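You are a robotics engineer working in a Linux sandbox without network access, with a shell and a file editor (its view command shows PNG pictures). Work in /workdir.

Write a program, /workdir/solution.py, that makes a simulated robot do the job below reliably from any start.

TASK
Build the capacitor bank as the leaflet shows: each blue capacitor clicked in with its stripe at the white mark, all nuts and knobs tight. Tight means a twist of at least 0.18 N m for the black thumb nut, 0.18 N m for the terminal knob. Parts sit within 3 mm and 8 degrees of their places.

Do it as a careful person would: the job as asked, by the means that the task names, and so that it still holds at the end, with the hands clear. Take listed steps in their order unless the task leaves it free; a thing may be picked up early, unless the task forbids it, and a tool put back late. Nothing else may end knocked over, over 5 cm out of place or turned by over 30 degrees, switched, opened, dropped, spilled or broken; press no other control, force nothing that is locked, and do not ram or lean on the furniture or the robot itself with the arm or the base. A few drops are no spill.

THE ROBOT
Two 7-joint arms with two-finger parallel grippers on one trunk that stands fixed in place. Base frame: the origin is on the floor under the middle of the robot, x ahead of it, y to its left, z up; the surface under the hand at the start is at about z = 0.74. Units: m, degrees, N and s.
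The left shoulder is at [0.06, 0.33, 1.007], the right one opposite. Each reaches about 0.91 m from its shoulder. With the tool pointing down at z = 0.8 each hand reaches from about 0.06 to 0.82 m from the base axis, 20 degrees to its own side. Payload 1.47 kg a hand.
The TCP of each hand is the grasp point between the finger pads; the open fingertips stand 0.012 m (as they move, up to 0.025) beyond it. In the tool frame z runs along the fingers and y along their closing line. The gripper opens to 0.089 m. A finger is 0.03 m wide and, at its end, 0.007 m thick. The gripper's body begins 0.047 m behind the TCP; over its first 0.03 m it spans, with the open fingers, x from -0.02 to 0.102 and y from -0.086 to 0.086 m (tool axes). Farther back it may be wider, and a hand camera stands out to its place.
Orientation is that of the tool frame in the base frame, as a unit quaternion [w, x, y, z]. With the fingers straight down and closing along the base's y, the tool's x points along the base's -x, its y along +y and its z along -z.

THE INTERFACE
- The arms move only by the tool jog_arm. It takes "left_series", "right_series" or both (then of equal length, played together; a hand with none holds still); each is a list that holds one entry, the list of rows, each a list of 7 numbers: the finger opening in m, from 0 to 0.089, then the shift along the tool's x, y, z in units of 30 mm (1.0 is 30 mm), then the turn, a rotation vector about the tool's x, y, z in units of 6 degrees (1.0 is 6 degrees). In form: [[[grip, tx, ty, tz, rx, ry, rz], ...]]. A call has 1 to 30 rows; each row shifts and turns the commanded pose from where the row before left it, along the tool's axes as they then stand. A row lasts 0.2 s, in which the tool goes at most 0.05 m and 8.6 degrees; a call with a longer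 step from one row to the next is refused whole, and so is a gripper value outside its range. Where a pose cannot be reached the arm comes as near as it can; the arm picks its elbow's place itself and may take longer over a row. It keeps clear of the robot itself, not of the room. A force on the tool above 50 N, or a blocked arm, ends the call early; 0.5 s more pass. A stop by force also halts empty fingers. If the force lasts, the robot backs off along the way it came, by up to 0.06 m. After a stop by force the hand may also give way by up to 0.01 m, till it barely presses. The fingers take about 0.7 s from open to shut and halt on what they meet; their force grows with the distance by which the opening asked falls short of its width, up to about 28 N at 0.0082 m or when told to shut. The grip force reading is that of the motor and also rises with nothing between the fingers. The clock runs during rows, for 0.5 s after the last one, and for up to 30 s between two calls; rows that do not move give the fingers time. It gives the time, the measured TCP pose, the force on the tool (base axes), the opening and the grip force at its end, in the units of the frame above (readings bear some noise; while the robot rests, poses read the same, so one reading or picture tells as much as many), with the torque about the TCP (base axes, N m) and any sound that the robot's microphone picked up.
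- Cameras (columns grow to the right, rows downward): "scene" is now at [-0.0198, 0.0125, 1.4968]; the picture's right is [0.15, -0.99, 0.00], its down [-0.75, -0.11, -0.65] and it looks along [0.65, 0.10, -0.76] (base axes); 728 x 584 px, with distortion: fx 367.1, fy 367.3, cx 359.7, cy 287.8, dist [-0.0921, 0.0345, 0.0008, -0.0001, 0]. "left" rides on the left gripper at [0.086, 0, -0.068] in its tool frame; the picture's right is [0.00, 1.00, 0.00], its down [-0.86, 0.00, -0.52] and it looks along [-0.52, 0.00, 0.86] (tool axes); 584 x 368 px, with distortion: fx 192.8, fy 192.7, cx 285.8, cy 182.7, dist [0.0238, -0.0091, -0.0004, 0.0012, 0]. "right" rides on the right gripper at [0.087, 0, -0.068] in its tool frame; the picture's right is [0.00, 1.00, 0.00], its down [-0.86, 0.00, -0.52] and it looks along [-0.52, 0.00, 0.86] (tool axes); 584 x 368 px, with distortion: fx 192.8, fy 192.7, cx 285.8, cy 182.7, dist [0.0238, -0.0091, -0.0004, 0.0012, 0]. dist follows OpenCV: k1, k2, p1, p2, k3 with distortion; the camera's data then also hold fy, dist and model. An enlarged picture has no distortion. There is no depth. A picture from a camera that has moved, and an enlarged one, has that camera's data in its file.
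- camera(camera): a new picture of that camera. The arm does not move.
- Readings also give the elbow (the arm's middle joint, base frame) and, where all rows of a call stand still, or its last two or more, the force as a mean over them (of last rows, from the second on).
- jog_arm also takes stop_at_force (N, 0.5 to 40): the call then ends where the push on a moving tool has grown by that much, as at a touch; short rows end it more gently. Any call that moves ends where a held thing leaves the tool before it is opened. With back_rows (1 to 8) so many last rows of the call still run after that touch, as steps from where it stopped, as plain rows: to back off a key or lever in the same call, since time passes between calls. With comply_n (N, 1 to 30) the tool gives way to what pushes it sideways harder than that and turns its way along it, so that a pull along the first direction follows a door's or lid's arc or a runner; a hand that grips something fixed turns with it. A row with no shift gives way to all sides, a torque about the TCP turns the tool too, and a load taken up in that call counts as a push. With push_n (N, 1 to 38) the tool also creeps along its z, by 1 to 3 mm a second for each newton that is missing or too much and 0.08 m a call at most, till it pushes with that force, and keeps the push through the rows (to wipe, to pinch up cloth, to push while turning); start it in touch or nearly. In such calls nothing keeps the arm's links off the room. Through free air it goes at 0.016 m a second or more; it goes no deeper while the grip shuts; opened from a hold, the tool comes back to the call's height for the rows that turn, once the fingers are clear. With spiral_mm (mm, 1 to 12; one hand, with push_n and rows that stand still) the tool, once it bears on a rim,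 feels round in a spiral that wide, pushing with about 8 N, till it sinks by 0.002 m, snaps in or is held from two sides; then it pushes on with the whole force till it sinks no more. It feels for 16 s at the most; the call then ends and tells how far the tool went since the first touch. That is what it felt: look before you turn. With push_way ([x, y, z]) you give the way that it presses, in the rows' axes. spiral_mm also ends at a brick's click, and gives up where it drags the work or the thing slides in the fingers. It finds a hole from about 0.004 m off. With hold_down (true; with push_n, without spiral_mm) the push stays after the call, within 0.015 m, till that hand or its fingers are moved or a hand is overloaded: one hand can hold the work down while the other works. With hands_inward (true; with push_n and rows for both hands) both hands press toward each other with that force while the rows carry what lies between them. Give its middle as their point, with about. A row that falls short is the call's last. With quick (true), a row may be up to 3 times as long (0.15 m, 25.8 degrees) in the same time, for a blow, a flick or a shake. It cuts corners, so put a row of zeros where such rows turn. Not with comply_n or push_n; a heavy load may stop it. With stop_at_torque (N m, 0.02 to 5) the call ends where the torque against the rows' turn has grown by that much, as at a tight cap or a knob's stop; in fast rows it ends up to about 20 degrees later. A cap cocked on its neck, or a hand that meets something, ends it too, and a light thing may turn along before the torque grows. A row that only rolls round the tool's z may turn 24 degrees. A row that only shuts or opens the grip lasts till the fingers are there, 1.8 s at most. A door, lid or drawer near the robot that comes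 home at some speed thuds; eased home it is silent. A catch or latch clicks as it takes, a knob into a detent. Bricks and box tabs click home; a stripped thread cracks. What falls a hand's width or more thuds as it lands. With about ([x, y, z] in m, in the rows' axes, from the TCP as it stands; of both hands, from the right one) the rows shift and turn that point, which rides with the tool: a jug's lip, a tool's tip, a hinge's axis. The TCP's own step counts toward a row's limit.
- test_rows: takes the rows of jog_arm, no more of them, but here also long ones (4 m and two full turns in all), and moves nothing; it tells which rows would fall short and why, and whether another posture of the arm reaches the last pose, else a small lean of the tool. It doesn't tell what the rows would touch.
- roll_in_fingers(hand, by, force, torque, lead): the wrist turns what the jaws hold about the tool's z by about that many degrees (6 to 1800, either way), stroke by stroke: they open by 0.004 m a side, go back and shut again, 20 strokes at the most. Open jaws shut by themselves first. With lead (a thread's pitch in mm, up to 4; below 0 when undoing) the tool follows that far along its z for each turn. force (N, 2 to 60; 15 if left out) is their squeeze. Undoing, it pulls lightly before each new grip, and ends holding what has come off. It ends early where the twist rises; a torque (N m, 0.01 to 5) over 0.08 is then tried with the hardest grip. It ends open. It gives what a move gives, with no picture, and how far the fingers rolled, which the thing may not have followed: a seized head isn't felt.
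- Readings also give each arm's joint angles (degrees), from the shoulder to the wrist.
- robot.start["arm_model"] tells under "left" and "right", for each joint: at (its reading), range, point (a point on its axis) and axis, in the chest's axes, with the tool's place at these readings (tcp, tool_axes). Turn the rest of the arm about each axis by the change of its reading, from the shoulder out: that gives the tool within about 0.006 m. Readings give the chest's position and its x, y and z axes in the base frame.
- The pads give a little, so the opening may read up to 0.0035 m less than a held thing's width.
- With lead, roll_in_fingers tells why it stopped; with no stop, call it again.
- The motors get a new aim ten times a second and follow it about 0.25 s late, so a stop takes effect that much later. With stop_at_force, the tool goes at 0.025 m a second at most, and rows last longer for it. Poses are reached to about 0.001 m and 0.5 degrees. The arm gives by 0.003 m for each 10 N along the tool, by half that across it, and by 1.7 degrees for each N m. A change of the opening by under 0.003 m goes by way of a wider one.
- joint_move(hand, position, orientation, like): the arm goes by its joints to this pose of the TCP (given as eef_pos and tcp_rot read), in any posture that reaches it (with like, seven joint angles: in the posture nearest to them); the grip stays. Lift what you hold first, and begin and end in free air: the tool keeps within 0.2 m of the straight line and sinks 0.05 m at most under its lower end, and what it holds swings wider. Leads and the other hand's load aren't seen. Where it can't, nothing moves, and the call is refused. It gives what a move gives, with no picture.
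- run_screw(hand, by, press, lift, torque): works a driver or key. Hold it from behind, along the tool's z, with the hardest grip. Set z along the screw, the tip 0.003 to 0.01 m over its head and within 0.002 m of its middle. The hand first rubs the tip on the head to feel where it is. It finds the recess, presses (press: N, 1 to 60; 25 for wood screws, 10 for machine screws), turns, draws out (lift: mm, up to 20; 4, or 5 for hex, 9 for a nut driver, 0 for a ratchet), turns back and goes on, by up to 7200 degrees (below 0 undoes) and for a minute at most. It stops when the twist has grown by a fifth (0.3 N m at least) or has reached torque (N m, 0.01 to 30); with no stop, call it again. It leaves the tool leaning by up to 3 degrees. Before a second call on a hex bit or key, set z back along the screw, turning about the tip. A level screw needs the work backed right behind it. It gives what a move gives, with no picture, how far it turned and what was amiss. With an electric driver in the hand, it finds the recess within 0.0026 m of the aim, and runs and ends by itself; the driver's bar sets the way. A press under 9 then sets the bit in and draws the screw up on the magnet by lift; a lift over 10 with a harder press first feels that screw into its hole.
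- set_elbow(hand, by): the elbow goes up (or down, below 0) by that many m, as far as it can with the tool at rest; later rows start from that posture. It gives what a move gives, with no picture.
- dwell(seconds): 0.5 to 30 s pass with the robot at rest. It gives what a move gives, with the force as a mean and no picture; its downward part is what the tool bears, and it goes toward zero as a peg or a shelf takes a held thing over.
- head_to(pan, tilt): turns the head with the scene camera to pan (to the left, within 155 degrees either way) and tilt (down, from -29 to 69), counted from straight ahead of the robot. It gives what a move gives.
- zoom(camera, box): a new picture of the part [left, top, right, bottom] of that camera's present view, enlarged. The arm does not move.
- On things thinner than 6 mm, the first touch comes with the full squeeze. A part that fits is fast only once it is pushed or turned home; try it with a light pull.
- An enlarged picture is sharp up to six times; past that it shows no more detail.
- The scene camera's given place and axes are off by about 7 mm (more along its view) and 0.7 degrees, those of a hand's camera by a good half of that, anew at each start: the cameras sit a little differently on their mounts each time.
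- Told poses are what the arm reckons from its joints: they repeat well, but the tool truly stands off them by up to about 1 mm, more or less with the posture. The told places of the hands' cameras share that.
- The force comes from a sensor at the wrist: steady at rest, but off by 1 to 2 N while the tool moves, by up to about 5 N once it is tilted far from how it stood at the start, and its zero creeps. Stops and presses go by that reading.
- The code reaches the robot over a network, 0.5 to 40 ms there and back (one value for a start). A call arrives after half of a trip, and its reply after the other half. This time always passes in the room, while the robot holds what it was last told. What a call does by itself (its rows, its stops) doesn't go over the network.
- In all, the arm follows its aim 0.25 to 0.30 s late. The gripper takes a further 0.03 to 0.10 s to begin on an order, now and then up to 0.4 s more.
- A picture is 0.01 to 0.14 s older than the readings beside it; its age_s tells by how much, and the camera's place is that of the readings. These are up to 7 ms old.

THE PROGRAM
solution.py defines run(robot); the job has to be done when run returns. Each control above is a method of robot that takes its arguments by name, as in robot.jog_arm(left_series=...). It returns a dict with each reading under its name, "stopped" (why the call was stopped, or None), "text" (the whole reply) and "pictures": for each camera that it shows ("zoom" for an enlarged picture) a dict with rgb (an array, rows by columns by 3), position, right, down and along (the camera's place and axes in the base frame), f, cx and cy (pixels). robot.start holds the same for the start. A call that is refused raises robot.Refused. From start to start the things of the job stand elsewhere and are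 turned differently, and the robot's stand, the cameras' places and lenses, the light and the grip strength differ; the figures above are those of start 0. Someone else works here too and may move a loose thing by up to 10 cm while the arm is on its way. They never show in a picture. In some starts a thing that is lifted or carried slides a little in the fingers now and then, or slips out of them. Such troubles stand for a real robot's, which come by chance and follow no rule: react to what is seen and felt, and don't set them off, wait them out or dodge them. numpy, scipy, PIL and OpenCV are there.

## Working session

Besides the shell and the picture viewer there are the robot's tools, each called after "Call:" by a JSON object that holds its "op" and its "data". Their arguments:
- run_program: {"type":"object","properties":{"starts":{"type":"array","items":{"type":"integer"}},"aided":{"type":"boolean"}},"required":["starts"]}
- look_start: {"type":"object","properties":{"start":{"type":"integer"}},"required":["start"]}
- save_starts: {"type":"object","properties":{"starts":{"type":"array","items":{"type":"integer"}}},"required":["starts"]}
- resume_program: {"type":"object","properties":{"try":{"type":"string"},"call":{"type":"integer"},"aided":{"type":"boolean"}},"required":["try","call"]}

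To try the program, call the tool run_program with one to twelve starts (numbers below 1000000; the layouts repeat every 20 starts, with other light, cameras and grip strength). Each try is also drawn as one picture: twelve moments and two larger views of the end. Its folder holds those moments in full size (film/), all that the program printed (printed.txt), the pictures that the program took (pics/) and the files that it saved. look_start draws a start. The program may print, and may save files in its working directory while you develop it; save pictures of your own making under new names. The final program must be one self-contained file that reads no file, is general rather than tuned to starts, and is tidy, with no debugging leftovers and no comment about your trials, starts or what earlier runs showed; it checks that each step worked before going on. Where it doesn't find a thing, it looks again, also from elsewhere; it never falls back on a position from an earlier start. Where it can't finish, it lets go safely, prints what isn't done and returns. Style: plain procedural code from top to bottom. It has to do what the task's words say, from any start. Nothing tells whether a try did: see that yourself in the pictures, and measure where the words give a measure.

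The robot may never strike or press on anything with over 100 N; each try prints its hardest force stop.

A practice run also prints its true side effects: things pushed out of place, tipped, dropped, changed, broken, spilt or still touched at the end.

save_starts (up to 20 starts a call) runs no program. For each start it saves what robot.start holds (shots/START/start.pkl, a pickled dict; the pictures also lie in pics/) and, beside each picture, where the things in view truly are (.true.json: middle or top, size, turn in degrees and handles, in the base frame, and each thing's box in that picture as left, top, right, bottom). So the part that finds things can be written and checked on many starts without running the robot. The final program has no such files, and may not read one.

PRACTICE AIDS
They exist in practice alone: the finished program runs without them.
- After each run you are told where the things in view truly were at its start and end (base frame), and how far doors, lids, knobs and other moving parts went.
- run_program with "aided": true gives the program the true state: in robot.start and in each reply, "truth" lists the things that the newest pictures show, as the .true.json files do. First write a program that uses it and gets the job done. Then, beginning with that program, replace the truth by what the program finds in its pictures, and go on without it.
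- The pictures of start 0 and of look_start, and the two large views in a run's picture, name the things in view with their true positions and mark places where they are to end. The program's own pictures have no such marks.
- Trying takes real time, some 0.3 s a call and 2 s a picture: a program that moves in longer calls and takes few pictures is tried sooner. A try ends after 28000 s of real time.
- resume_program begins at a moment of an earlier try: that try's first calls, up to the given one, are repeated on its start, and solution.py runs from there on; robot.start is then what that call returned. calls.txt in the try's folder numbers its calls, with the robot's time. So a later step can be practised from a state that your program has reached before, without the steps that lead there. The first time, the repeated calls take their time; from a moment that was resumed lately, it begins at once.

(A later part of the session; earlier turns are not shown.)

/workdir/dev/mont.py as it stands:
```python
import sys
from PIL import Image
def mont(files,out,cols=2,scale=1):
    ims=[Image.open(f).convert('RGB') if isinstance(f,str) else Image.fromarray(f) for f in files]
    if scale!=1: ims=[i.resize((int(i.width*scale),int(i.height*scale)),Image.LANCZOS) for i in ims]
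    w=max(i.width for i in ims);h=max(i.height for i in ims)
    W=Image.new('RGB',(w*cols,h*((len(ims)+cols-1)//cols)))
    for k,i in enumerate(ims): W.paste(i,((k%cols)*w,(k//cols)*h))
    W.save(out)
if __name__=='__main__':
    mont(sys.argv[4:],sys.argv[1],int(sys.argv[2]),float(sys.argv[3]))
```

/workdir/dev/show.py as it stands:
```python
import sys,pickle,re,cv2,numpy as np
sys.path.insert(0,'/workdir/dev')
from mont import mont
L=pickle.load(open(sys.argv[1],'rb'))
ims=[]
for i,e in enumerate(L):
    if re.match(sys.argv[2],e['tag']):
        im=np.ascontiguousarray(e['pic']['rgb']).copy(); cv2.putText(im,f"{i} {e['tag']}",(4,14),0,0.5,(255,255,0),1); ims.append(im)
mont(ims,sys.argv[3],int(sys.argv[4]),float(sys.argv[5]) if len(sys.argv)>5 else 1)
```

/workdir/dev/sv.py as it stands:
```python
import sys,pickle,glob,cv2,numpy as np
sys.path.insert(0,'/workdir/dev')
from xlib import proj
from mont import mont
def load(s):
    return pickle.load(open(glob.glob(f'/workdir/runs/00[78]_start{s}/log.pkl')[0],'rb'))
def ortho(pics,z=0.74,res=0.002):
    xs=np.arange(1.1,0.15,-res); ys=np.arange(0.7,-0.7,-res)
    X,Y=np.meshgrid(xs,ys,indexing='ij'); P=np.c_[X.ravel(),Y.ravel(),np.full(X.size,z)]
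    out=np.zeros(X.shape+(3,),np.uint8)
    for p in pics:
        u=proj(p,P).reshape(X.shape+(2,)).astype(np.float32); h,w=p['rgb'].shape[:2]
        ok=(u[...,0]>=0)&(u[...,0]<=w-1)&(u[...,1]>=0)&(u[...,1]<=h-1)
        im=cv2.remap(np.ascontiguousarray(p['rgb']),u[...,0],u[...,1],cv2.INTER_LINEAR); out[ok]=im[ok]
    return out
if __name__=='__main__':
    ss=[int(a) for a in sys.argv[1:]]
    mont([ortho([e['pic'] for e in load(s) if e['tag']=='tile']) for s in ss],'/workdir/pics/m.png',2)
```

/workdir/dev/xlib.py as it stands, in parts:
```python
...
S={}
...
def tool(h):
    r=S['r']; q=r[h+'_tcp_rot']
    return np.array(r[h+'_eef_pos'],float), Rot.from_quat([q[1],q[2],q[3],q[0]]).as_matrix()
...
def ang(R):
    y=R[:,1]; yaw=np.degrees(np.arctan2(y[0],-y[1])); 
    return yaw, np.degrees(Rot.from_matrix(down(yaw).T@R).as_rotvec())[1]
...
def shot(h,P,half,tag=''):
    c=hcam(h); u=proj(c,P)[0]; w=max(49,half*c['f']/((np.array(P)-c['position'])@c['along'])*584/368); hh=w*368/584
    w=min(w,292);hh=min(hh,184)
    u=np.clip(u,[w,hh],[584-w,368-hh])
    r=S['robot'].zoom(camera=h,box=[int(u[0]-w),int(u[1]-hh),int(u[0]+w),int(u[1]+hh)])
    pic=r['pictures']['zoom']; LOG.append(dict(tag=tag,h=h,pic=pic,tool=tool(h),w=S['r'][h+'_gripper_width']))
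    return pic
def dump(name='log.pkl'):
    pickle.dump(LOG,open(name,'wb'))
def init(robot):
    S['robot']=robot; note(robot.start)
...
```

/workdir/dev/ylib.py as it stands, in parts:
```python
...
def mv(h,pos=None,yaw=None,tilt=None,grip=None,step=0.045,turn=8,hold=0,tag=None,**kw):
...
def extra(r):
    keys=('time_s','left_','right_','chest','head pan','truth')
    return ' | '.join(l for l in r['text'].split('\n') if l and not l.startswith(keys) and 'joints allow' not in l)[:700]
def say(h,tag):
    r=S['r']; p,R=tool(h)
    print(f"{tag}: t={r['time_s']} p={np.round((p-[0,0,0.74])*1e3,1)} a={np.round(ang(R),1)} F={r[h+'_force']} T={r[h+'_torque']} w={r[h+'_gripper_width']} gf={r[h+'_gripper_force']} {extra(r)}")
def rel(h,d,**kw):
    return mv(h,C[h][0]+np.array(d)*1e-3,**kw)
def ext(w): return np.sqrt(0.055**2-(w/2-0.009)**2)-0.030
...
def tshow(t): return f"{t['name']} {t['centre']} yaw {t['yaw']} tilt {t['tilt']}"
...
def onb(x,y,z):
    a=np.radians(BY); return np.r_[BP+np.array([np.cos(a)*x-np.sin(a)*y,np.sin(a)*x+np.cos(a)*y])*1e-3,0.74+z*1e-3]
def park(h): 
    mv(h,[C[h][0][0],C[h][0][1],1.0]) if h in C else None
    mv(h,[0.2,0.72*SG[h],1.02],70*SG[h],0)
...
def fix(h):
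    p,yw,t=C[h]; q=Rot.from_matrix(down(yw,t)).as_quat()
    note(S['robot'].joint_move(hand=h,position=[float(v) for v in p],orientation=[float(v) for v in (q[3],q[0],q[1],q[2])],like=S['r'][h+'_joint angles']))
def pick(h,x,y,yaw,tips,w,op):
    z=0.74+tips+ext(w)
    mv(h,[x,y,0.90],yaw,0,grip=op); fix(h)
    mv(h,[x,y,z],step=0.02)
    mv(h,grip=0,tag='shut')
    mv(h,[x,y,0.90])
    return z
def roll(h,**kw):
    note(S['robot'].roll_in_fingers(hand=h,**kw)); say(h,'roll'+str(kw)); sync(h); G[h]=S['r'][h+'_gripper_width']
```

View /workdir/runs/013_start10/film.png

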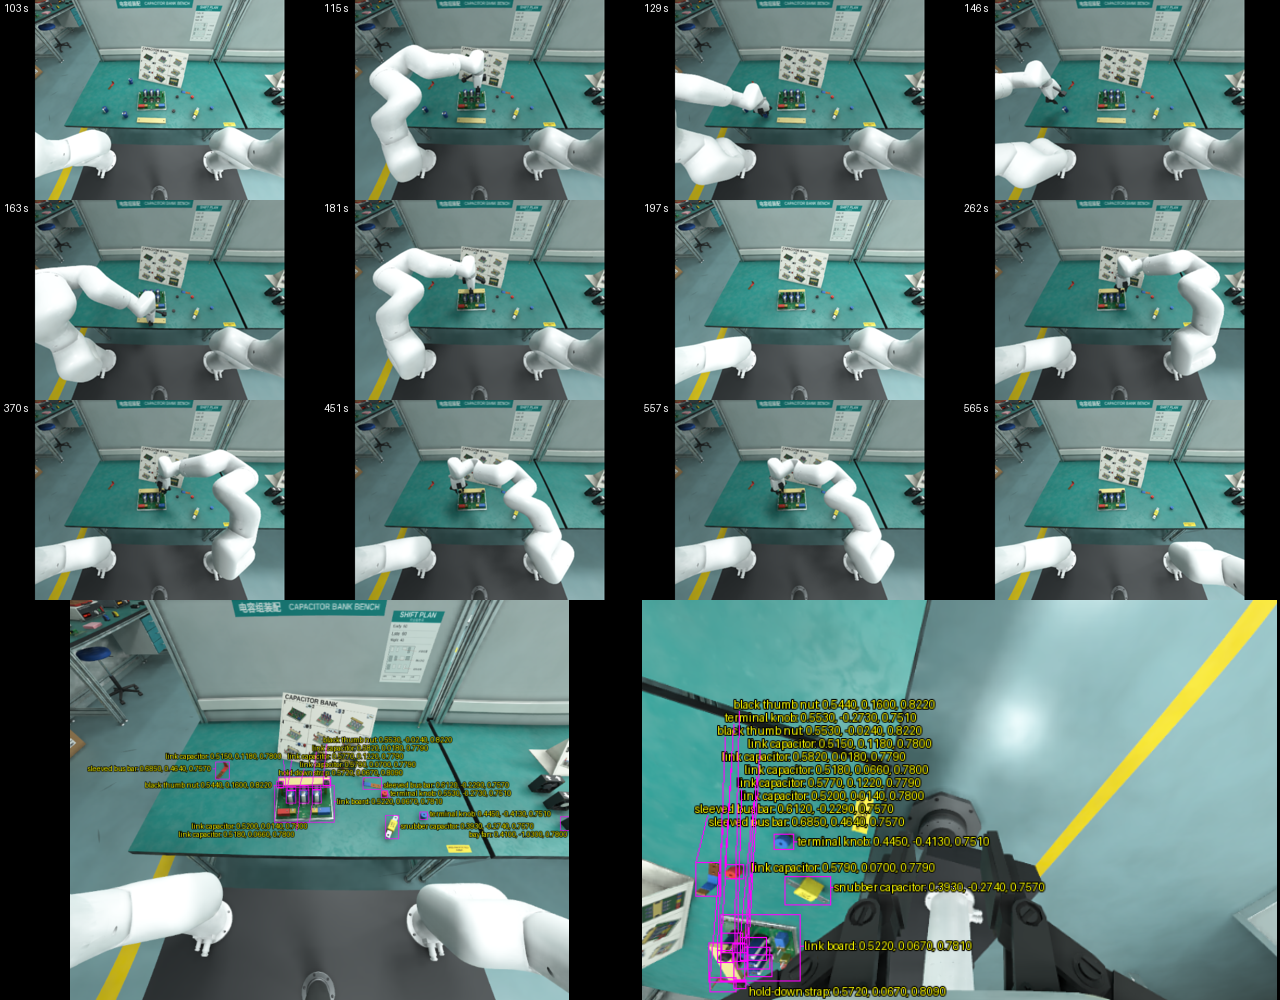

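```bash
cd /workdir; cat > dev/e9.py <<'E'
def lower(h,n,tag):
    zs=[]
    for k in range(n):
        r=rel(h,[0,0,-1.5],hold=2); zs.append((round((tool(h)[0][2]-0.74)*1e3,1),r[h+'_force'][2]))
        if r[h+'_force'][2]>5 or r['stopped']: break
    print(tag,zs[-5:]); say(h,tag)
def run(robot):
    global BP
    init(robot)
    BP=np.array([0.5208,0.0702])
    park('right')
    for h,(x,y,yw),s in (('left',(0.685,0.464,-19),-1),('right',(0.612,-0.229,78),1)):
        d=np.array([np.cos(np.radians(yw)),np.sin(np.radians(yw))])*0.0263
        z=pick(h,x+d[0],y+d[1],yw+180,0.0015,0.021,0.045)
        P=onb(s*99,-67,0)
        mv(h,[P[0],P[1],0.90],BY+(180 if s>0 else 0)); fix(h)
        shot(h,onb(s*70,-67,135),0.03,'held')
        mv(h,[P[0],P[1],z+0.053],step=0.02,hold=2,tag='near')
        shot(h,onb(s*55,-67,50),0.025,'near')
        lower(h,18,'bar')
        shot(h,onb(s*55,-67,40),0.025,'on')
        mv(h,grip=0.032); mv(h,[P[0],P[1],0.88]); shot(h,onb(s*55,-67,40),0.03,'after')
        if h=='left': park(h)
    z=pick(h,0.393,-0.274,-29,0.012,0.026,0.05)
    P=onb(0,-67,0)
    mv(h,[P[0],P[1],0.90],BY); fix(h)
    shot(h,[P[0],P[1],0.88],0.06,'held')
    mv(h,[P[0],P[1],z+0.032],step=0.02,hold=2,tag='near')
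    shot(h,onb(0,-67,50),0.06,'near')
    lower(h,18,'snub')
    shot(h,onb(0,-67,50),0.06,'on')
    mv(h,grip=0.036); mv(h,[P[0],P[1],0.88]); shot(h,onb(0,-67,50),0.06,'after')
    for (x,y),s,tq in (((0.553,-0.273),-1,0.25),((0.445,-0.413),1,1.0)):
        z=pick(h,x,y,0,0.0125,0.026,0.05)
        P=onb(s*43,-67,0)
        mv(h,[P[0],P[1],0.90],0); fix(h)
        shot(h,[P[0],P[1],0.88],0.03,'held')
        mv(h,[P[0],P[1],z+0.055],step=0.02,hold=2,tag='near')
        shot(h,onb(s*43,-67,55),0.025,'near')
        lower(h,12,'knob')
        shot(h,onb(s*43,-67,55),0.025,'on')
        for k in range(4):
            roll(h,by=1800,lead=1,torque=tq)
            if S['r']['stopped'] or 'stopped' in S['r']['text']: break
        print({k:v for k,v in S['r'].items() if not k.startswith(('left','right','text','chest','truth'))})
        shot(h,onb(s*43,-67,55),0.025,'rolled')
        mv(h,grip=0.04)
        mv(h,[P[0],P[1],0.90])
    shot(h,onb(0,-67,50),0.1,'end')
    park(h)
    for t in robot.camera(camera='scene')['truth']:
        if any(k in t['name'] for k in('board','bar','snub','knob')): print(t)
    dump()
E
cat dev/xlib.py dev/ylib.py dev/e9.py > solution.py
```

```text
(no output)
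```

Call:
{"op": "run_program", "data": {"starts": [10], "aided": true}}

```text
start 10: the program ran to its end; ended at 501 s after 151 calls; force stops 0; side effects: none; picture: runs/014_start10/film.png
truly, at the start (base frame, m): link board middle [0.521, 0.07, 0.781], turned -87.0 degrees; hold-down strap middle [0.337, 0.063, 0.745], turned -91.0 degrees; sleeved bus bar middle [0.685, 0.464, 0.757], turned -19.0 degrees; sleeved bus bar middle [0.612, -0.229, 0.757], turned 78.0 degrees; snubber capacitor middle [0.393, -0.274, 0.757], turned 151.0 degrees; link capacitor middle [0.618, 0.242, 0.765], turned -81.0 degrees; link capacitor middle [0.728, 0.277, 0.765], turned 158.0 degrees; link capacitor middle [0.633, 0.381, 0.765], turned 82.0 degrees; link capacitor middle [0.371, 0.26, 0.765], turned -166.0 degrees; link capacitor middle [0.556, 0.288, 0.765], turned -26.0 degrees; link capacitor middle [0.414, 0.428, 0.765], turned -106.0 degrees; black thumb nut middle [0.419, -0.107, 0.748], turned -123.0 degrees; terminal knob middle [0.553, -0.273, 0.751], turned 35.0 degrees; black thumb nut middle [0.559, -0.147, 0.748], turned 61.0 degrees; terminal knob middle [0.445, -0.413, 0.751], turned -2.0 degrees
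truly, at the end (base frame, m): link board middle [0.52, 0.071, 0.781], turned -88.0 degrees; hold-down strap middle [0.337, 0.063, 0.745], turned -91.0 degrees; sleeved bus bar middle [0.449, 0.141, 0.791], turned 92.0 degrees; sleeved bus bar middle [0.455, -0.003, 0.791], turned -88.0 degrees; snubber capacitor middle [0.452, 0.069, 0.772], turned 92.0 degrees; link capacitor middle [0.618, 0.242, 0.765], turned -81.0 degrees; link capacitor middle [0.728, 0.277, 0.765], turned 158.0 degrees; link capacitor middle [0.633, 0.381, 0.765], turned 82.0 degrees; link capacitor middle [0.371, 0.26, 0.765], turned -166.0 degrees; link capacitor middle [0.556, 0.288, 0.765], turned -26.0 degrees; link capacitor middle [0.414, 0.428, 0.765], turned -106.0 degrees; black thumb nut middle [0.419, -0.107, 0.748], turned -123.0 degrees; terminal knob middle [0.45, 0.112, 0.791], turned 10.0 degrees; black thumb nut middle [0.559, -0.147, 0.748], turned 61.0 degrees; terminal knob middle [0.453, 0.026, 0.791], turned -38.0 degrees
: 0.25}: t=309.7 p=[450.9 111.5  76.8] a=[25.9  0.5] F=[0.1, 0.0, -0.3] T=[0.01, 0.02, 0.01] w=0.0384 gf=0.1 fingers rolled: 233.0 | strokes: 4 | stopped: the twist at the wrist rose to the torque asked for
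{'stopped': 'the twist at the wrist rose to the torque asked for', 'time_s': 309.7, 'head pan, tilt': [1.7, 53.4], 'fingers rolled': 233.0, 'strokes': 4, 'pictures': {}}
shut: t=320.3 p=[ 445.5 -413.4   37.7] a=[-0.  -0.1] F=[0.2, 0.6, -0.4] T=[-0.08, 0.02, 0.01] w=0.026 gf=27.7 
near: t=326.6 p=[455.6  24.1  92.5] a=[ 0.1 -0.1] F=[0.2, 0.3, -0.3] T=[-0.04, 0.02, 0.01] w=0.026 gf=27.7 
knob [(np.float64(84.6), -0.3), (np.float64(84.2), 1.1), (np.float64(82.6), 1.8), (np.float64(82.6), 5.0), (np.float64(82.6), 7.0)]
knob: t=336.9 p=[455.1  24.5  82.6] a=[ 0.1 -0.3] F=[-5.2, -1.0, 7.0] T=[-0.05, 0.09, 0.02] w=0.026 gf=28.5 
roll{'by': 1800, 'lead': 1, 'torque': 1.0}: t=398.7 p=[453.6  25.   80.1] a=[-149.6   -0.4] F=[0.3, 0.2, -0.2] T=[-0.02, 0.05, 0.01] w=0.0388 gf=0.2 fingers rolled: 1050.0 | strokes: 7
roll{'by': 1800, 'lead': 1, 'torque': 1.0}: t=458.4 p=[453.6  27.1  79. ] a=[-149.3   -0.3] F=[0.2, 0.4, 0.2] T=[-0.05, 0.02, 0.0] w=0.0388 gf=0.1 fingers rolled: 900.0 | strokes: 6
roll{'by': 1800, 'lead': 1, 'torque': 1.0}: t=493.1 p=[452.7  27.1  78.6] a=[-40.5   0.6] F=[0.0, 0.4, 0.3] T=[-0.05, -0.01, 0.0] w=0.0388 gf=0.1 fingers rolled: 218.0 | strokes: 4 | stopped: it turns too hard, or the strokes slip, at about 0.62 N m
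{'stopped': 'it turns too hard, or the strokes slip, at about 0.62 N m', 'time_s': 493.1, 'head pan, tilt': [1.7, 53.4], 'fingers rolled': 218.0, 'strokes': 4, 'pictures': {}}
{'name': 'link board', 'centre': [0.52, 0.071, 0.781], 'size': [0.232, 0.192, 0.082], 'yaw': -88.0, 'tilt': 0, 'foot_top_z': [0.74, 0.822]}
{'name': 'sleeved bus bar', 'centre': [0.449, 0.141, 0.791], 'size': [0.081, 0.021, 0.034], 'yaw': 92.0, 'tilt': 0, 'foot_top_z': [0.774, 0.808]}
{'name': 'sleeved bus bar', 'centre': [0.455, -0.003, 0.791], 'size': [0.081, 0.021, 0.034], 'yaw': -88.0, 'tilt': 0, 'foot_top_z': [0.774, 0.808]}
{'name': 'snubber capacitor', 'centre': [0.452, 0.069, 0.772], 'size': [0.106, 0.026, 0.034], 'yaw': 92.0, 'tilt': 0, 'foot_top_z': [0.755, 0.789]}
{'name': 'terminal knob', 'centre': [0.45, 0.112, 0.791], 'size': [0.026, 0.026, 0.023], 'yaw': 10.0, 'tilt': 0, 'foot_top_z': [0.779, 0.802]}
{'name': 'terminal knob', 'centre': [0.453, 0.026, 0.791], 'size': [0.026, 0.026, 0.023], 'yaw': -38.0, 'tilt': 0, 'foot_top_z': [0.779, 0.802]}
```

```bash
cd /workdir; head -22 runs/014_start10/printed.txt | sed 's/np.float64//g' | cut -c1-260;  python3 dev/show.py runs/014_start10/log.pkl '.' pics/m.png 4 0.7
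```

```text
shut: t=20.7 p=[709.7 455.7  26.5] a=[160.8  -0.1] F=[0.0, 0.4, 0.2] T=[0.0, -0.01, 0.0] w=0.0211 gf=27.8 
near: t=33.6 p=[449.8 166.3  79.7] a=[-87.1   0.2] F=[0.1, 0.2, -0.4] T=[-0.02, 0.01, 0.01] w=0.0209 gf=28.0 
bar [((63.1), -0.2), ((62.2), 0.4), ((60.2), 1.7), ((60.2), 3.9), ((60.1), 8.2)]
bar: t=50.7 p=[449.  166.   60.1] a=[-87.2   0. ] F=[-4.2, 0.5, 8.2] T=[0.01, 0.08, -0.13] w=0.0209 gf=27.8 
shut: t=66.6 p=[ 617.4 -202.9   26.3] a=[-101.8    0.1] F=[0.4, 0.3, 0.2] T=[-0.04, 0.06, 0.0] w=0.0211 gf=28.4 
near: t=76.2 p=[458.6 -31.7  79.2] a=[92.8 -0.2] F=[-0.2, 0.0, -0.9] T=[-0.01, -0.04, 0.0] w=0.0209 gf=27.6 
bar [((62.1), -0.7), ((59.6), -0.6), ((59.4), 1.8), ((59.4), 4.7), ((59.4), 9.3)]
bar: t=94.4 p=[458.7 -31.7  59.4] a=[92.9  0.2] F=[-3.3, -3.2, 9.3] T=[0.13, 0.05, 0.08] w=0.0209 gf=27.7 
shut: t=106.3 p=[ 393.3 -274.    36.6] a=[-29.1  -0.1] F=[0.6, 0.4, -0.6] T=[-0.06, 0.04, 0.0] w=0.026 gf=28.1 
near: t=112.4 p=[454.1  66.8  68.8] a=[-87.2   0.1] F=[0.4, -0.1, -0.8] T=[0.01, 0.06, 0.0] w=0.026 gf=27.5 
snub [((53.0), -0.6), ((50.8), -0.4), ((50.7), 2.4), ((50.7), 4.5), ((50.7), 8.4)]
snub: t=129.5 p=[453.6  67.   50.7] a=[-87.2  -0. ] F=[-2.8, -1.6, 8.4] T=[-0.09, 0.05, -0.04] w=0.026 gf=27.5 
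shut: t=140.2 p=[ 553.  -272.6   37.7] a=[-0.1  0.1] F=[0.5, 0.2, -0.5] T=[-0.03, 0.06, 0.0] w=0.026 gf=27.4 
near: t=146.2 p=[452.1 110.1  92.6] a=[0. 0.] F=[0.5, 0.4, -0.4] T=[-0.06, 0.08, 0.0] w=0.026 gf=28.1 
knob [((85.3), -0.3), ((83.4), -0.3), ((83.4), 2.3), ((83.4), 4.2), ((83.3), 7.8)]
knob: t=156.5 p=[451.6 110.1  83.3] a=[0. 0.] F=[-2.7, -1.7, 7.8] T=[-0.14, 0.14, 0.01] w=0.0256 gf=28.3 
roll{'by': 1800, 'lead': 1, 'torque': 0.25}: t=217.9 p=[451.7 110.9  80.7] a=[-140.    -0.1] F=[0.0, 0.0, -0.3] T=[0.01, -0.01, 0.01] w=0.0388 gf=0.1 fingers rolled: 1040.0 | strokes: 7
roll{'by': 1800, 'lead': 1, 'torque': 0.25}: t=277.3 p=[450.9 110.9  77.9] a=[-140.2   -0.8] F=[0.1, 0.0, -0.3] T=[0.01, 0.0, 0.01] w=0.0384 gf=0.0 fingers rolled: 900.0 | strokes: 6
roll{'by': 1800, 'lead': 1, 'torque': 0.25}: t=309.7 p=[450.9 111.5  76.8] a=[25.9  0.5] F=[0.1, 0.0, -0.3] T=[0.01, 0.02, 0.01] w=0.0384 gf=0.1 fingers rolled: 233.0 | strokes: 4 | stopped: the twist at the wrist rose to the torque asked for
{'stopped': 'the twist at the wrist rose to the torque asked for', 'time_s': 309.7, 'head pan, tilt': [1.7, 53.4], 'fingers rolled': 233.0, 'strokes': 4, 'pictures': {}}
shut: t=320.3 p=[ 445.5 -413.4   37.7] a=[-0.  -0.1] F=[0.2, 0.6, -0.4] T=[-0.08, 0.02, 0.01] w=0.026 gf=27.7 
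near: t=326.6 p=[455.6  24.1  92.5] a=[ 0.1 -0.1] F=[0.2, 0.3, -0.3] T=[-0.04, 0.02, 0.01] w=0.026 gf=27.7 
```

View /workdir/pics/m.png

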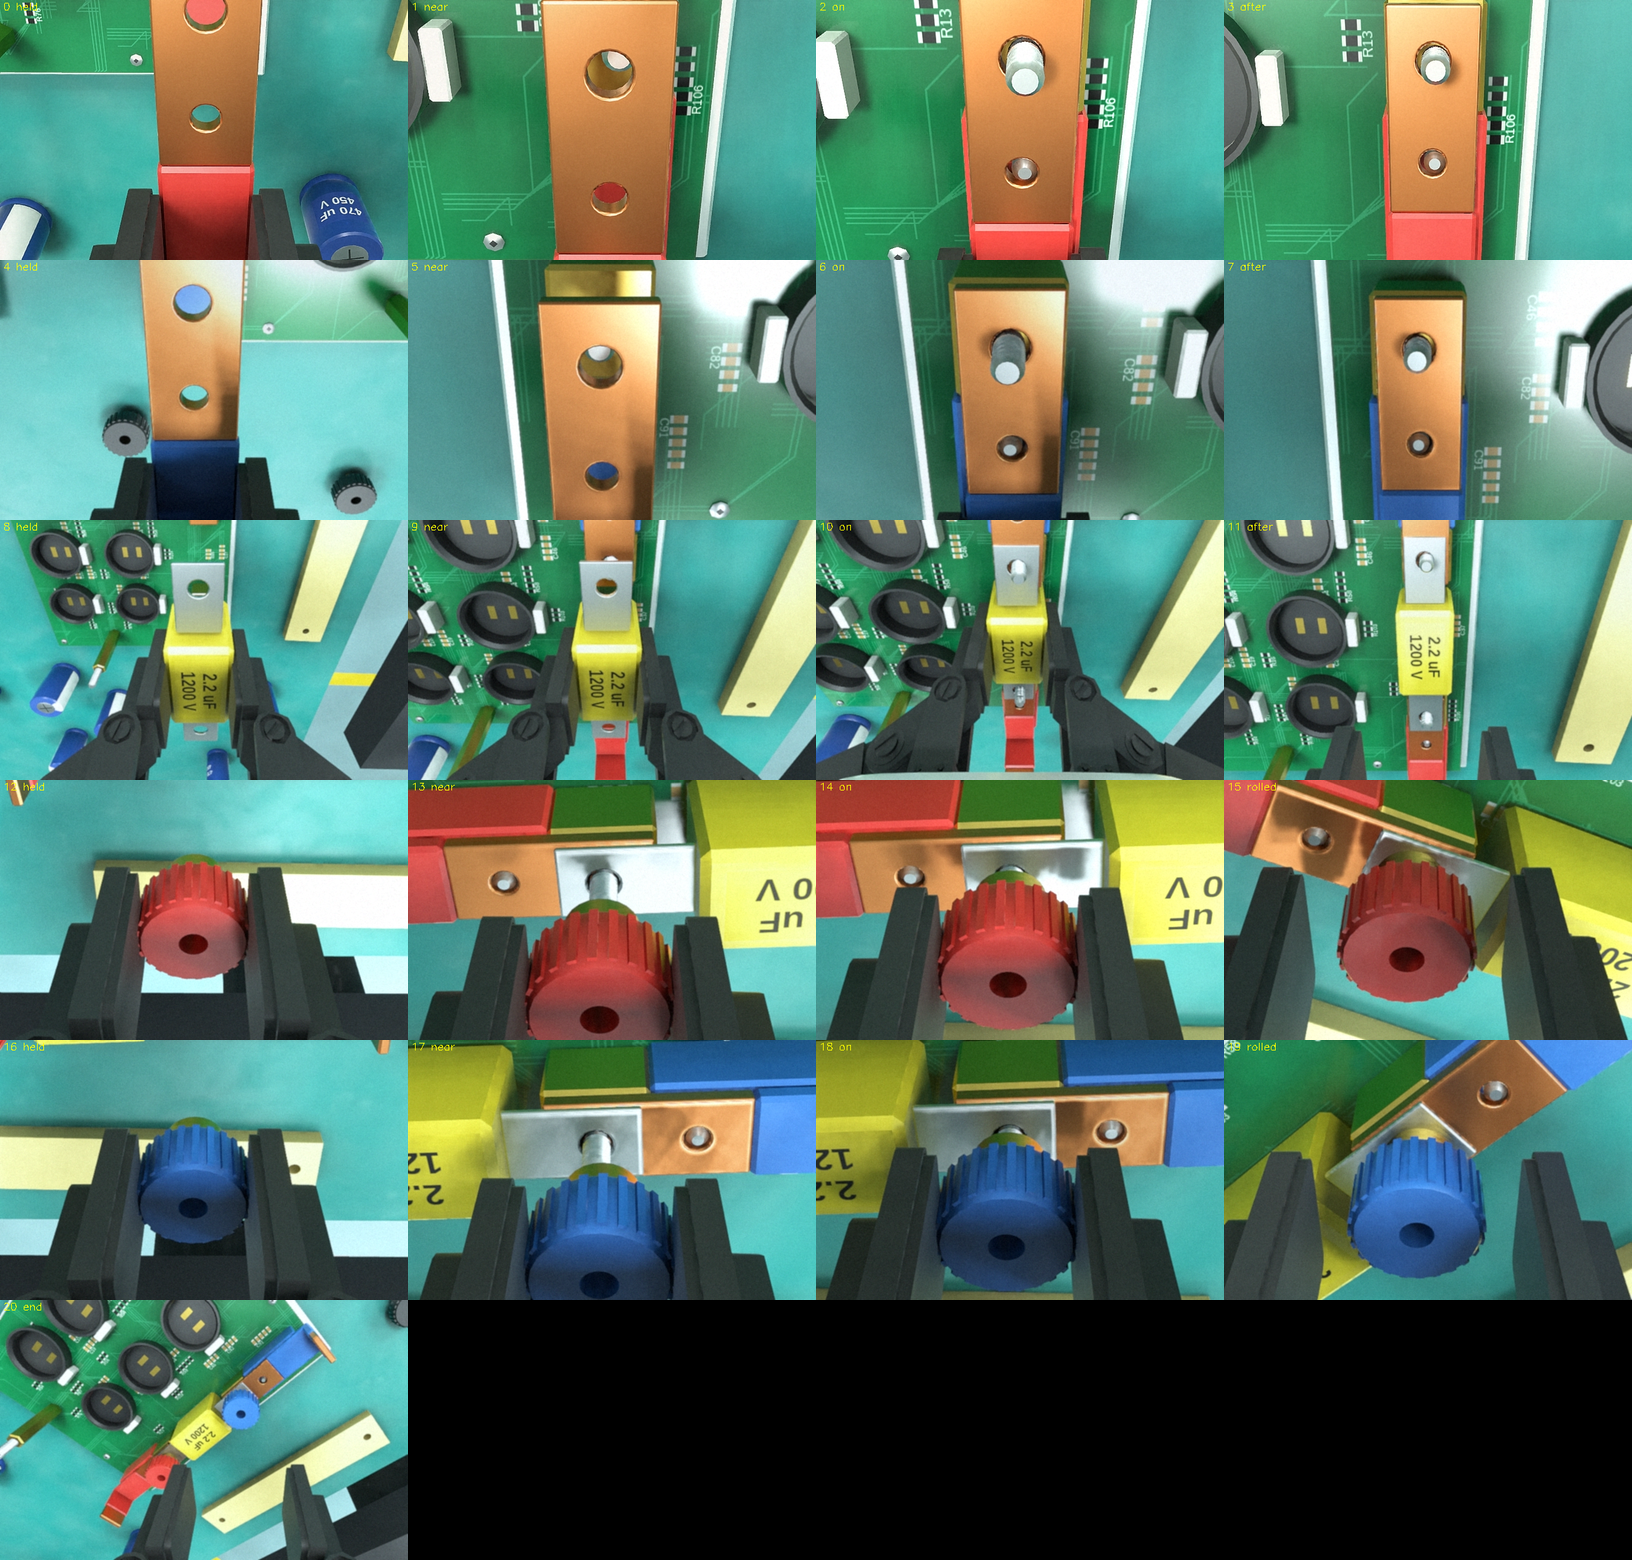

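```bash
cd /workdir; cat > /tmp/a.py <<'E'
import sys
sys.path.insert(0,'/workdir/dev')
from sv import *
SH=np.array([[0.06,0.33],[0.06,-0.33]])
def d(p): return np.linalg.norm(SH-np.array(p[:2]),axis=1)
for s in range(20):
    T=load(s)[-1]['truth']; b=[t for t in T if t['name']=='link board'][0]; a=np.radians(b['yaw']); R=np.array([[np.cos(a),-np.sin(a)],[np.sin(a),np.cos(a)]])
    on=lambda x,y:np.array(b['centre'][:2])+R@[x,y]*1e-3
    cups=np.array([d(on(x,y)) for x in(-52,0,52) for y in(-4,58)]); posts=np.array([d(on(x,27)) for x in(-92,92)]); st=np.array([d(on(x,-67)) for x in(-43,43)])
    f=lambda v:' '.join(f'{int(round(x*100))}' for x in sorted(v))
    P=lambda n,k:[d(t['centre'])[k] for t in T if n in t['name']]
    print(f"{s:2d} b={b['centre'][0]:.2f},{b['centre'][1]:+.2f},{b['yaw']:4.0f} cupsL {f(cups[:,0])} best {cups.min(1).max():.2f}|postR {f(posts[:,1])} best {posts.min(1).max():.2f}|studR {f(st[:,1])}| caps {f(P('link cap',0))}| nut {f(P('nut',1))} knob {f(P('knob',1))} snub {f(P('snub',1))} bar {[f(d(t['centre']))+'LR'[d(t['centre']).argmin()] for t in T if 'bar' in t['name']]}")
E
python3 /tmp/a.py
```

```text
 0 b=0.62,+0.08, -99 cupsL 60 61 62 66 67 68 best 0.68|postR 65 78 best 0.65|studR 61 68| caps 47 48 57 61 70 75| nut 70 71 knob 57 75 snub 56 bar ['43 87L', '42 71R']
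 1 b=0.53,-0.06, -96 cupsL 58 61 63 64 66 69 best 0.62|postR 52 63 best 0.59|studR 47 52| caps 36 36 45 53 54 67| nut 56 61 knob 38 71 snub 45 bar ['35 63L', '29 75R']
 2 b=0.65,-0.09, -92 cupsL 69 72 74 75 77 80 best 0.71|postR 63 70 best 0.70|studR 56 60| caps 51 55 60 67 67 69| nut 62 68 knob 59 69 snub 51 bar ['46 70L', '51 64L']
 3 b=0.66,-0.00, -88 cupsL 66 68 71 71 74 76 best 0.74|postR 67 75 best 0.67|studR 61 65| caps 50 60 63 65 69 73| nut 58 67 knob 64 64 snub 64 bar ['49 53R', '46 71R']
 4 b=0.63,+0.01, -85 cupsL 63 65 68 68 71 73 best 0.71|postR 65 73 best 0.65|studR 58 62| caps 50 51 65 65 71 79| nut 64 65 knob 55 63 snub 52 bar ['60 100L', '66 87R']
 5 b=0.68,+0.05, -90 cupsL 65 67 70 71 73 75 best 0.75|postR 70 80 best 0.70|studR 64 69| caps 57 58 65 70 74 82| nut 71 72 knob 47 77 snub 58 bar ['51 64L', '58 70R']
 6 b=0.64,+0.00,-173 cupsL 62 66 66 70 70 74 best 0.70|postR 57 74 best 0.74|studR 66 73| caps 46 56 61 63 65 68| nut 64 82 knob 50 75 snub 58 bar ['44 67L', '41 71R']
 7 b=0.59,+0.06, -92 cupsL 57 59 62 63 65 67 best 0.67|postR 63 73 best 0.63|studR 58 63| caps 42 53 58 59 61 70| nut 55 57 knob 54 71 snub 47 bar ['38 78L', '36 77R']
 8 b=0.65,-0.03,-100 cupsL 67 69 71 73 75 76 best 0.73|postR 64 74 best 0.69|studR 59 64| caps 46 47 62 64 65 74| nut 63 70 knob 46 54 snub 51 bar ['49 70L', '52 53L']
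 9 b=0.60,-0.13, -96 cupsL 68 71 73 74 76 79 best 0.65|postR 56 64 best 0.64|studR 49 54| caps 35 50 56 63 67 68| nut 51 55 knob 51 77 snub 43 bar ['48 77L', '35 71R']
10 b=0.52,+0.07, -87 cupsL 50 53 56 56 58 61 best 0.61|postR 58 69 best 0.58|studR 53 59| caps 32 37 50 56 58 67| nut 42 53 knob 39 50 snub 34 bar ['64 101L', '56 79R']
11 b=0.56,-0.00, -93 cupsL 58 60 63 63 66 68 best 0.65|postR 58 68 best 0.59|studR 52 58| caps 43 51 55 56 58 60| nut 59 65 knob 45 54 snub 49 bar ['45 68L', '34 69R']
12 b=0.65,-0.01, -93 cupsL 65 68 70 71 73 75 best 0.72|postR 65 75 best 0.67|studR 59 64| caps 50 50 64 64 71 76| nut 60 77 knob 54 81 snub 47 bar ['56 76L', '52 89R']
13 b=0.63,+0.11, -88 cupsL 59 61 63 65 66 68 best 0.68|postR 69 80 best 0.68|studR 64 69| caps 47 53 55 57 62 74| nut 60 74 knob 59 62 snub 64 bar ['40 74L', '53 68R']
14 b=0.41,+0.17,  92 cupsL 31 33 36 36 38 41 best 0.41|postR 52 67 best 0.41|studR 62 68| caps 26 39 40 52 61 66| nut 41 59 knob 40 42 snub 50 bar ['31 84L', '32 50R']
15 b=0.58,+0.06, -90 cupsL 56 59 61 62 64 67 best 0.67|postR 62 73 best 0.62|studR 57 63| caps 41 47 53 57 62 66| nut 70 70 knob 56 57 snub 52 bar ['39 79L', '43 70R']
16 b=0.72,-0.07, 109 cupsL 69 73 74 77 78 81 best 0.71|postR 68 69 best 0.68|studR 77 78| caps 61 61 69 71 71 84| nut 78 81 knob 61 62 snub 68 bar ['49 79L', '48 85R']
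17 b=0.60,-0.02, -95 cupsL 62 64 67 68 70 72 best 0.68|postR 60 70 best 0.63|studR 54 60| caps 54 54 56 61 62 63| nut 73 79 knob 61 68 snub 53 bar ['47 77L', '49 85R']
18 b=0.63,+0.05, -90 cupsL 61 64 66 67 69 71 best 0.71|postR 67 76 best 0.67|studR 61 66| caps 45 47 48 55 62 67| nut 64 68 knob 63 70 snub 44 bar ['77 104L', '60 75R']
19 b=0.71,-0.11, -94 cupsL 76 78 81 81 83 86 best 0.76|postR 68 75 best 0.75|studR 61 64| caps 51 52 68 73 74 75| nut 69 69 knob 51 67 snub 62 bar ['53 59R', '50 81R']
```

```bash
cd /workdir; cat > dev/e10.py <<'E'
def run(robot):
    init(robot); h='left'
    park('right'); park('left')
    T0=robot.camera(camera='scene')['truth']
    caps=[t for t in T0 if t['name']=='link capacitor']
    def iso(t): return min(np.hypot(*(np.array(t['centre'][:2])-u['centre'][:2])) for u in T0 if u is not t)
    c=max([t for t in caps if np.hypot(t['centre'][0]-.06,t['centre'][1]-.33)<0.67],key=iso)
    P=np.array(c['centre']); out=[]
    def cur(near):
        r=S['r']; cs=[t for t in r.get('truth',[]) if t['name']=='link capacitor']
        return min(cs,key=lambda t:np.linalg.norm(np.array(t['centre'])-near)) if cs else None
    def inhand(tag,k):
        p,R=tool(h); t=cur(p); w=S['r'][h+'_gripper_width']
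        d=R.T@(np.array(t['centre'])-p)*1e3; dy=(t['yaw']-ang(R)[0]+180)%360-180
        st=np.r_[d,dy,t['tilt']]
        if 'last' in S and (np.abs(st-S['last'])>[1.6,1.6,1.6,2,2]).any() or S['r']['stopped']: print(k,tag,'t',S['r']['time_s'],np.round(st-S.get('last',st),1),'w',w,extra(S['r'])[:150])
        S['last']=st
        return w>0.03 and abs(d[2])<45
    z=0.74+0.026+ext(0.035)
    for k in range(14):
        mv(h,[P[0],P[1],0.88],0,0,grip=0.06); fix(h)
        if k==0: robot.camera(camera=h)
        rel(h,[0,0,0]); t=cur(P)
        if np.hypot(*(np.array(t['centre'])-P)[:2])>0.004 or t['tilt']>5:
            print(k,'cap now',tshow(t),'was',P)
            if t['tilt']>5 or np.hypot(t['centre'][0]-.06,t['centre'][1]-.33)>0.69 or t['centre'][2]>0.768: break
            P=np.array(t['centre']); mv(h,[P[0],P[1],0.88])
        mv(h,[P[0],P[1],z],step=0.02); mv(h,grip=0); S.pop('last',None); ok=inhand('shut',k)
        for tag,q,yw in (('lift',[P[0],P[1],0.875],0),('carry',[0.5,0.15,0.875],-60),('back',[P[0],P[1],0.875],0)):
            mv(h,q,yw); ok=inhand(tag,k)
            if not ok: break
        if ok: mv(h,[P[0],P[1],z+0.025],step=0.02); inhand('lower',k); rel(h,[0,0,-28],step=0.004,stop_at_force=3); mv(h,grip=0.05)
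        else: mv(h,grip=0.06,hold=10); P=np.array(cur(tool(h)[0]-[0,0,.1])['centre']); print('   landed',tshow(cur(P)),extra(S['r'])[:100])
        rel(h,[0,0,80])
    print('done',k)
E
cat dev/xlib.py dev/ylib.py dev/e10.py > solution.py
```

```text
(no output)
```

Call:
{"op": "run_program", "data": {"starts": [10], "aided": true}}

```text
start 10: the program ran to its end; ended at 36 s after 19 calls; force stops 0; side effects: none; picture: runs/015_start10/film.png
truly, at the start (base frame, m): link board middle [0.521, 0.07, 0.781], turned -87.0 degrees; hold-down strap middle [0.337, 0.063, 0.745], turned -91.0 degrees; sleeved bus bar middle [0.685, 0.464, 0.757], turned -19.0 degrees; sleeved bus bar middle [0.612, -0.229, 0.757], turned 78.0 degrees; snubber capacitor middle [0.393, -0.274, 0.757], turned 151.0 degrees; link capacitor middle [0.618, 0.242, 0.765], turned -81.0 degrees; link capacitor middle [0.728, 0.277, 0.765], turned 158.0 degrees; link capacitor middle [0.633, 0.381, 0.765], turned 82.0 degrees; link capacitor middle [0.371, 0.26, 0.765], turned -166.0 degrees; link capacitor middle [0.556, 0.288, 0.765], turned -26.0 degrees; link capacitor middle [0.414, 0.428, 0.765], turned -106.0 degrees; black thumb nut middle [0.419, -0.107, 0.748], turned -123.0 degrees; terminal knob middle [0.553, -0.273, 0.751], turned 35.0 degrees; black thumb nut middle [0.559, -0.147, 0.748], turned 61.0 degrees; terminal knob middle [0.445, -0.413, 0.751], turned -2.0 degrees
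truly, at the end (base frame, m): link board middle [0.521, 0.07, 0.781], turned -87.0 degrees; hold-down strap middle [0.337, 0.063, 0.745], turned -91.0 degrees; sleeved bus bar middle [0.685, 0.464, 0.757], turned -19.0 degrees; sleeved bus bar middle [0.612, -0.229, 0.757], turned 78.0 degrees; snubber capacitor middle [0.393, -0.274, 0.757], turned 151.0 degrees; link capacitor middle [0.618, 0.242, 0.765], turned -81.0 degrees; link capacitor middle [0.728, 0.277, 0.765], turned 158.0 degrees; link capacitor middle [0.633, 0.381, 0.765], turned 82.0 degrees; link capacitor middle [0.384, 0.296, 0.758], turned 159.0 degrees; link capacitor middle [0.556, 0.288, 0.765], turned -26.0 degrees; link capacitor middle [0.414, 0.428, 0.765], turned -106.0 degrees; black thumb nut middle [0.419, -0.107, 0.748], turned -123.0 degrees; terminal knob middle [0.553, -0.273, 0.751], turned 35.0 degrees; black thumb nut middle [0.559, -0.147, 0.748], turned 61.0 degrees; terminal knob middle [0.445, -0.413, 0.751], turned -2.0 degrees; bay fan middle [0.41, -1.03, 0.78], turned -87.0 degrees
0 back t 29.9 [ 12.1 -34.3  89.2 331.3  80. ] w 0.0248 
   landed link capacitor [0.384, 0.296, 0.758] yaw 159.0 tilt 90 
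1 cap now link capacitor [0.384, 0.296, 0.758] yaw 159.0 tilt 90 was [0.384 0.296 0.758]
done 1
```

```bash
cd /workdir; python3 - <<'E'
s=open('dev/e10.py').read()
s=s.replace("""    c=max([t for t in caps if np.hypot(t['centre'][0]-.06,t['centre'][1]-.33)<0.67],key=iso)
    P=np.array(c['centre']); out=[]""","""    cs=sorted([t for t in caps if np.hypot(t['centre'][0]-.06,t['centre'][1]-.33)<0.69],key=iso)
    P=np.array(cs.pop()['centre']); out=[]""")
s=s.replace("""            if t['tilt']>5 or np.hypot(t['centre'][0]-.06,t['centre'][1]-.33)>0.69 or t['centre'][2]>0.768: break
""","""            if t['tilt']>5 or np.hypot(t['centre'][0]-.06,t['centre'][1]-.33)>0.69 or t['centre'][2]>0.768:
                if not cs: break
                t=cs.pop()
""")
s=s.replace("[0.5,0.15,0.875],-60","[P[0]-0.1,P[1]+0.2,0.875],-60")
s=s.replace("if k==0: robot.camera(camera=h)","if k==0: robot.camera(camera='scene')")
s=s.replace("        mv(h,[P[0],P[1],z],step=0.02); mv(h,grip=0);","        mv(h,[P[0],P[1],z],step=0.02); mv(h,grip=0);")
s=s.replace("        if k==0: robot.camera(camera='scene')\n","")
open('dev/e10.py','w').write(s)
E
cat dev/xlib.py dev/ylib.py dev/e10.py > solution.py
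```

```text
(no output)
```

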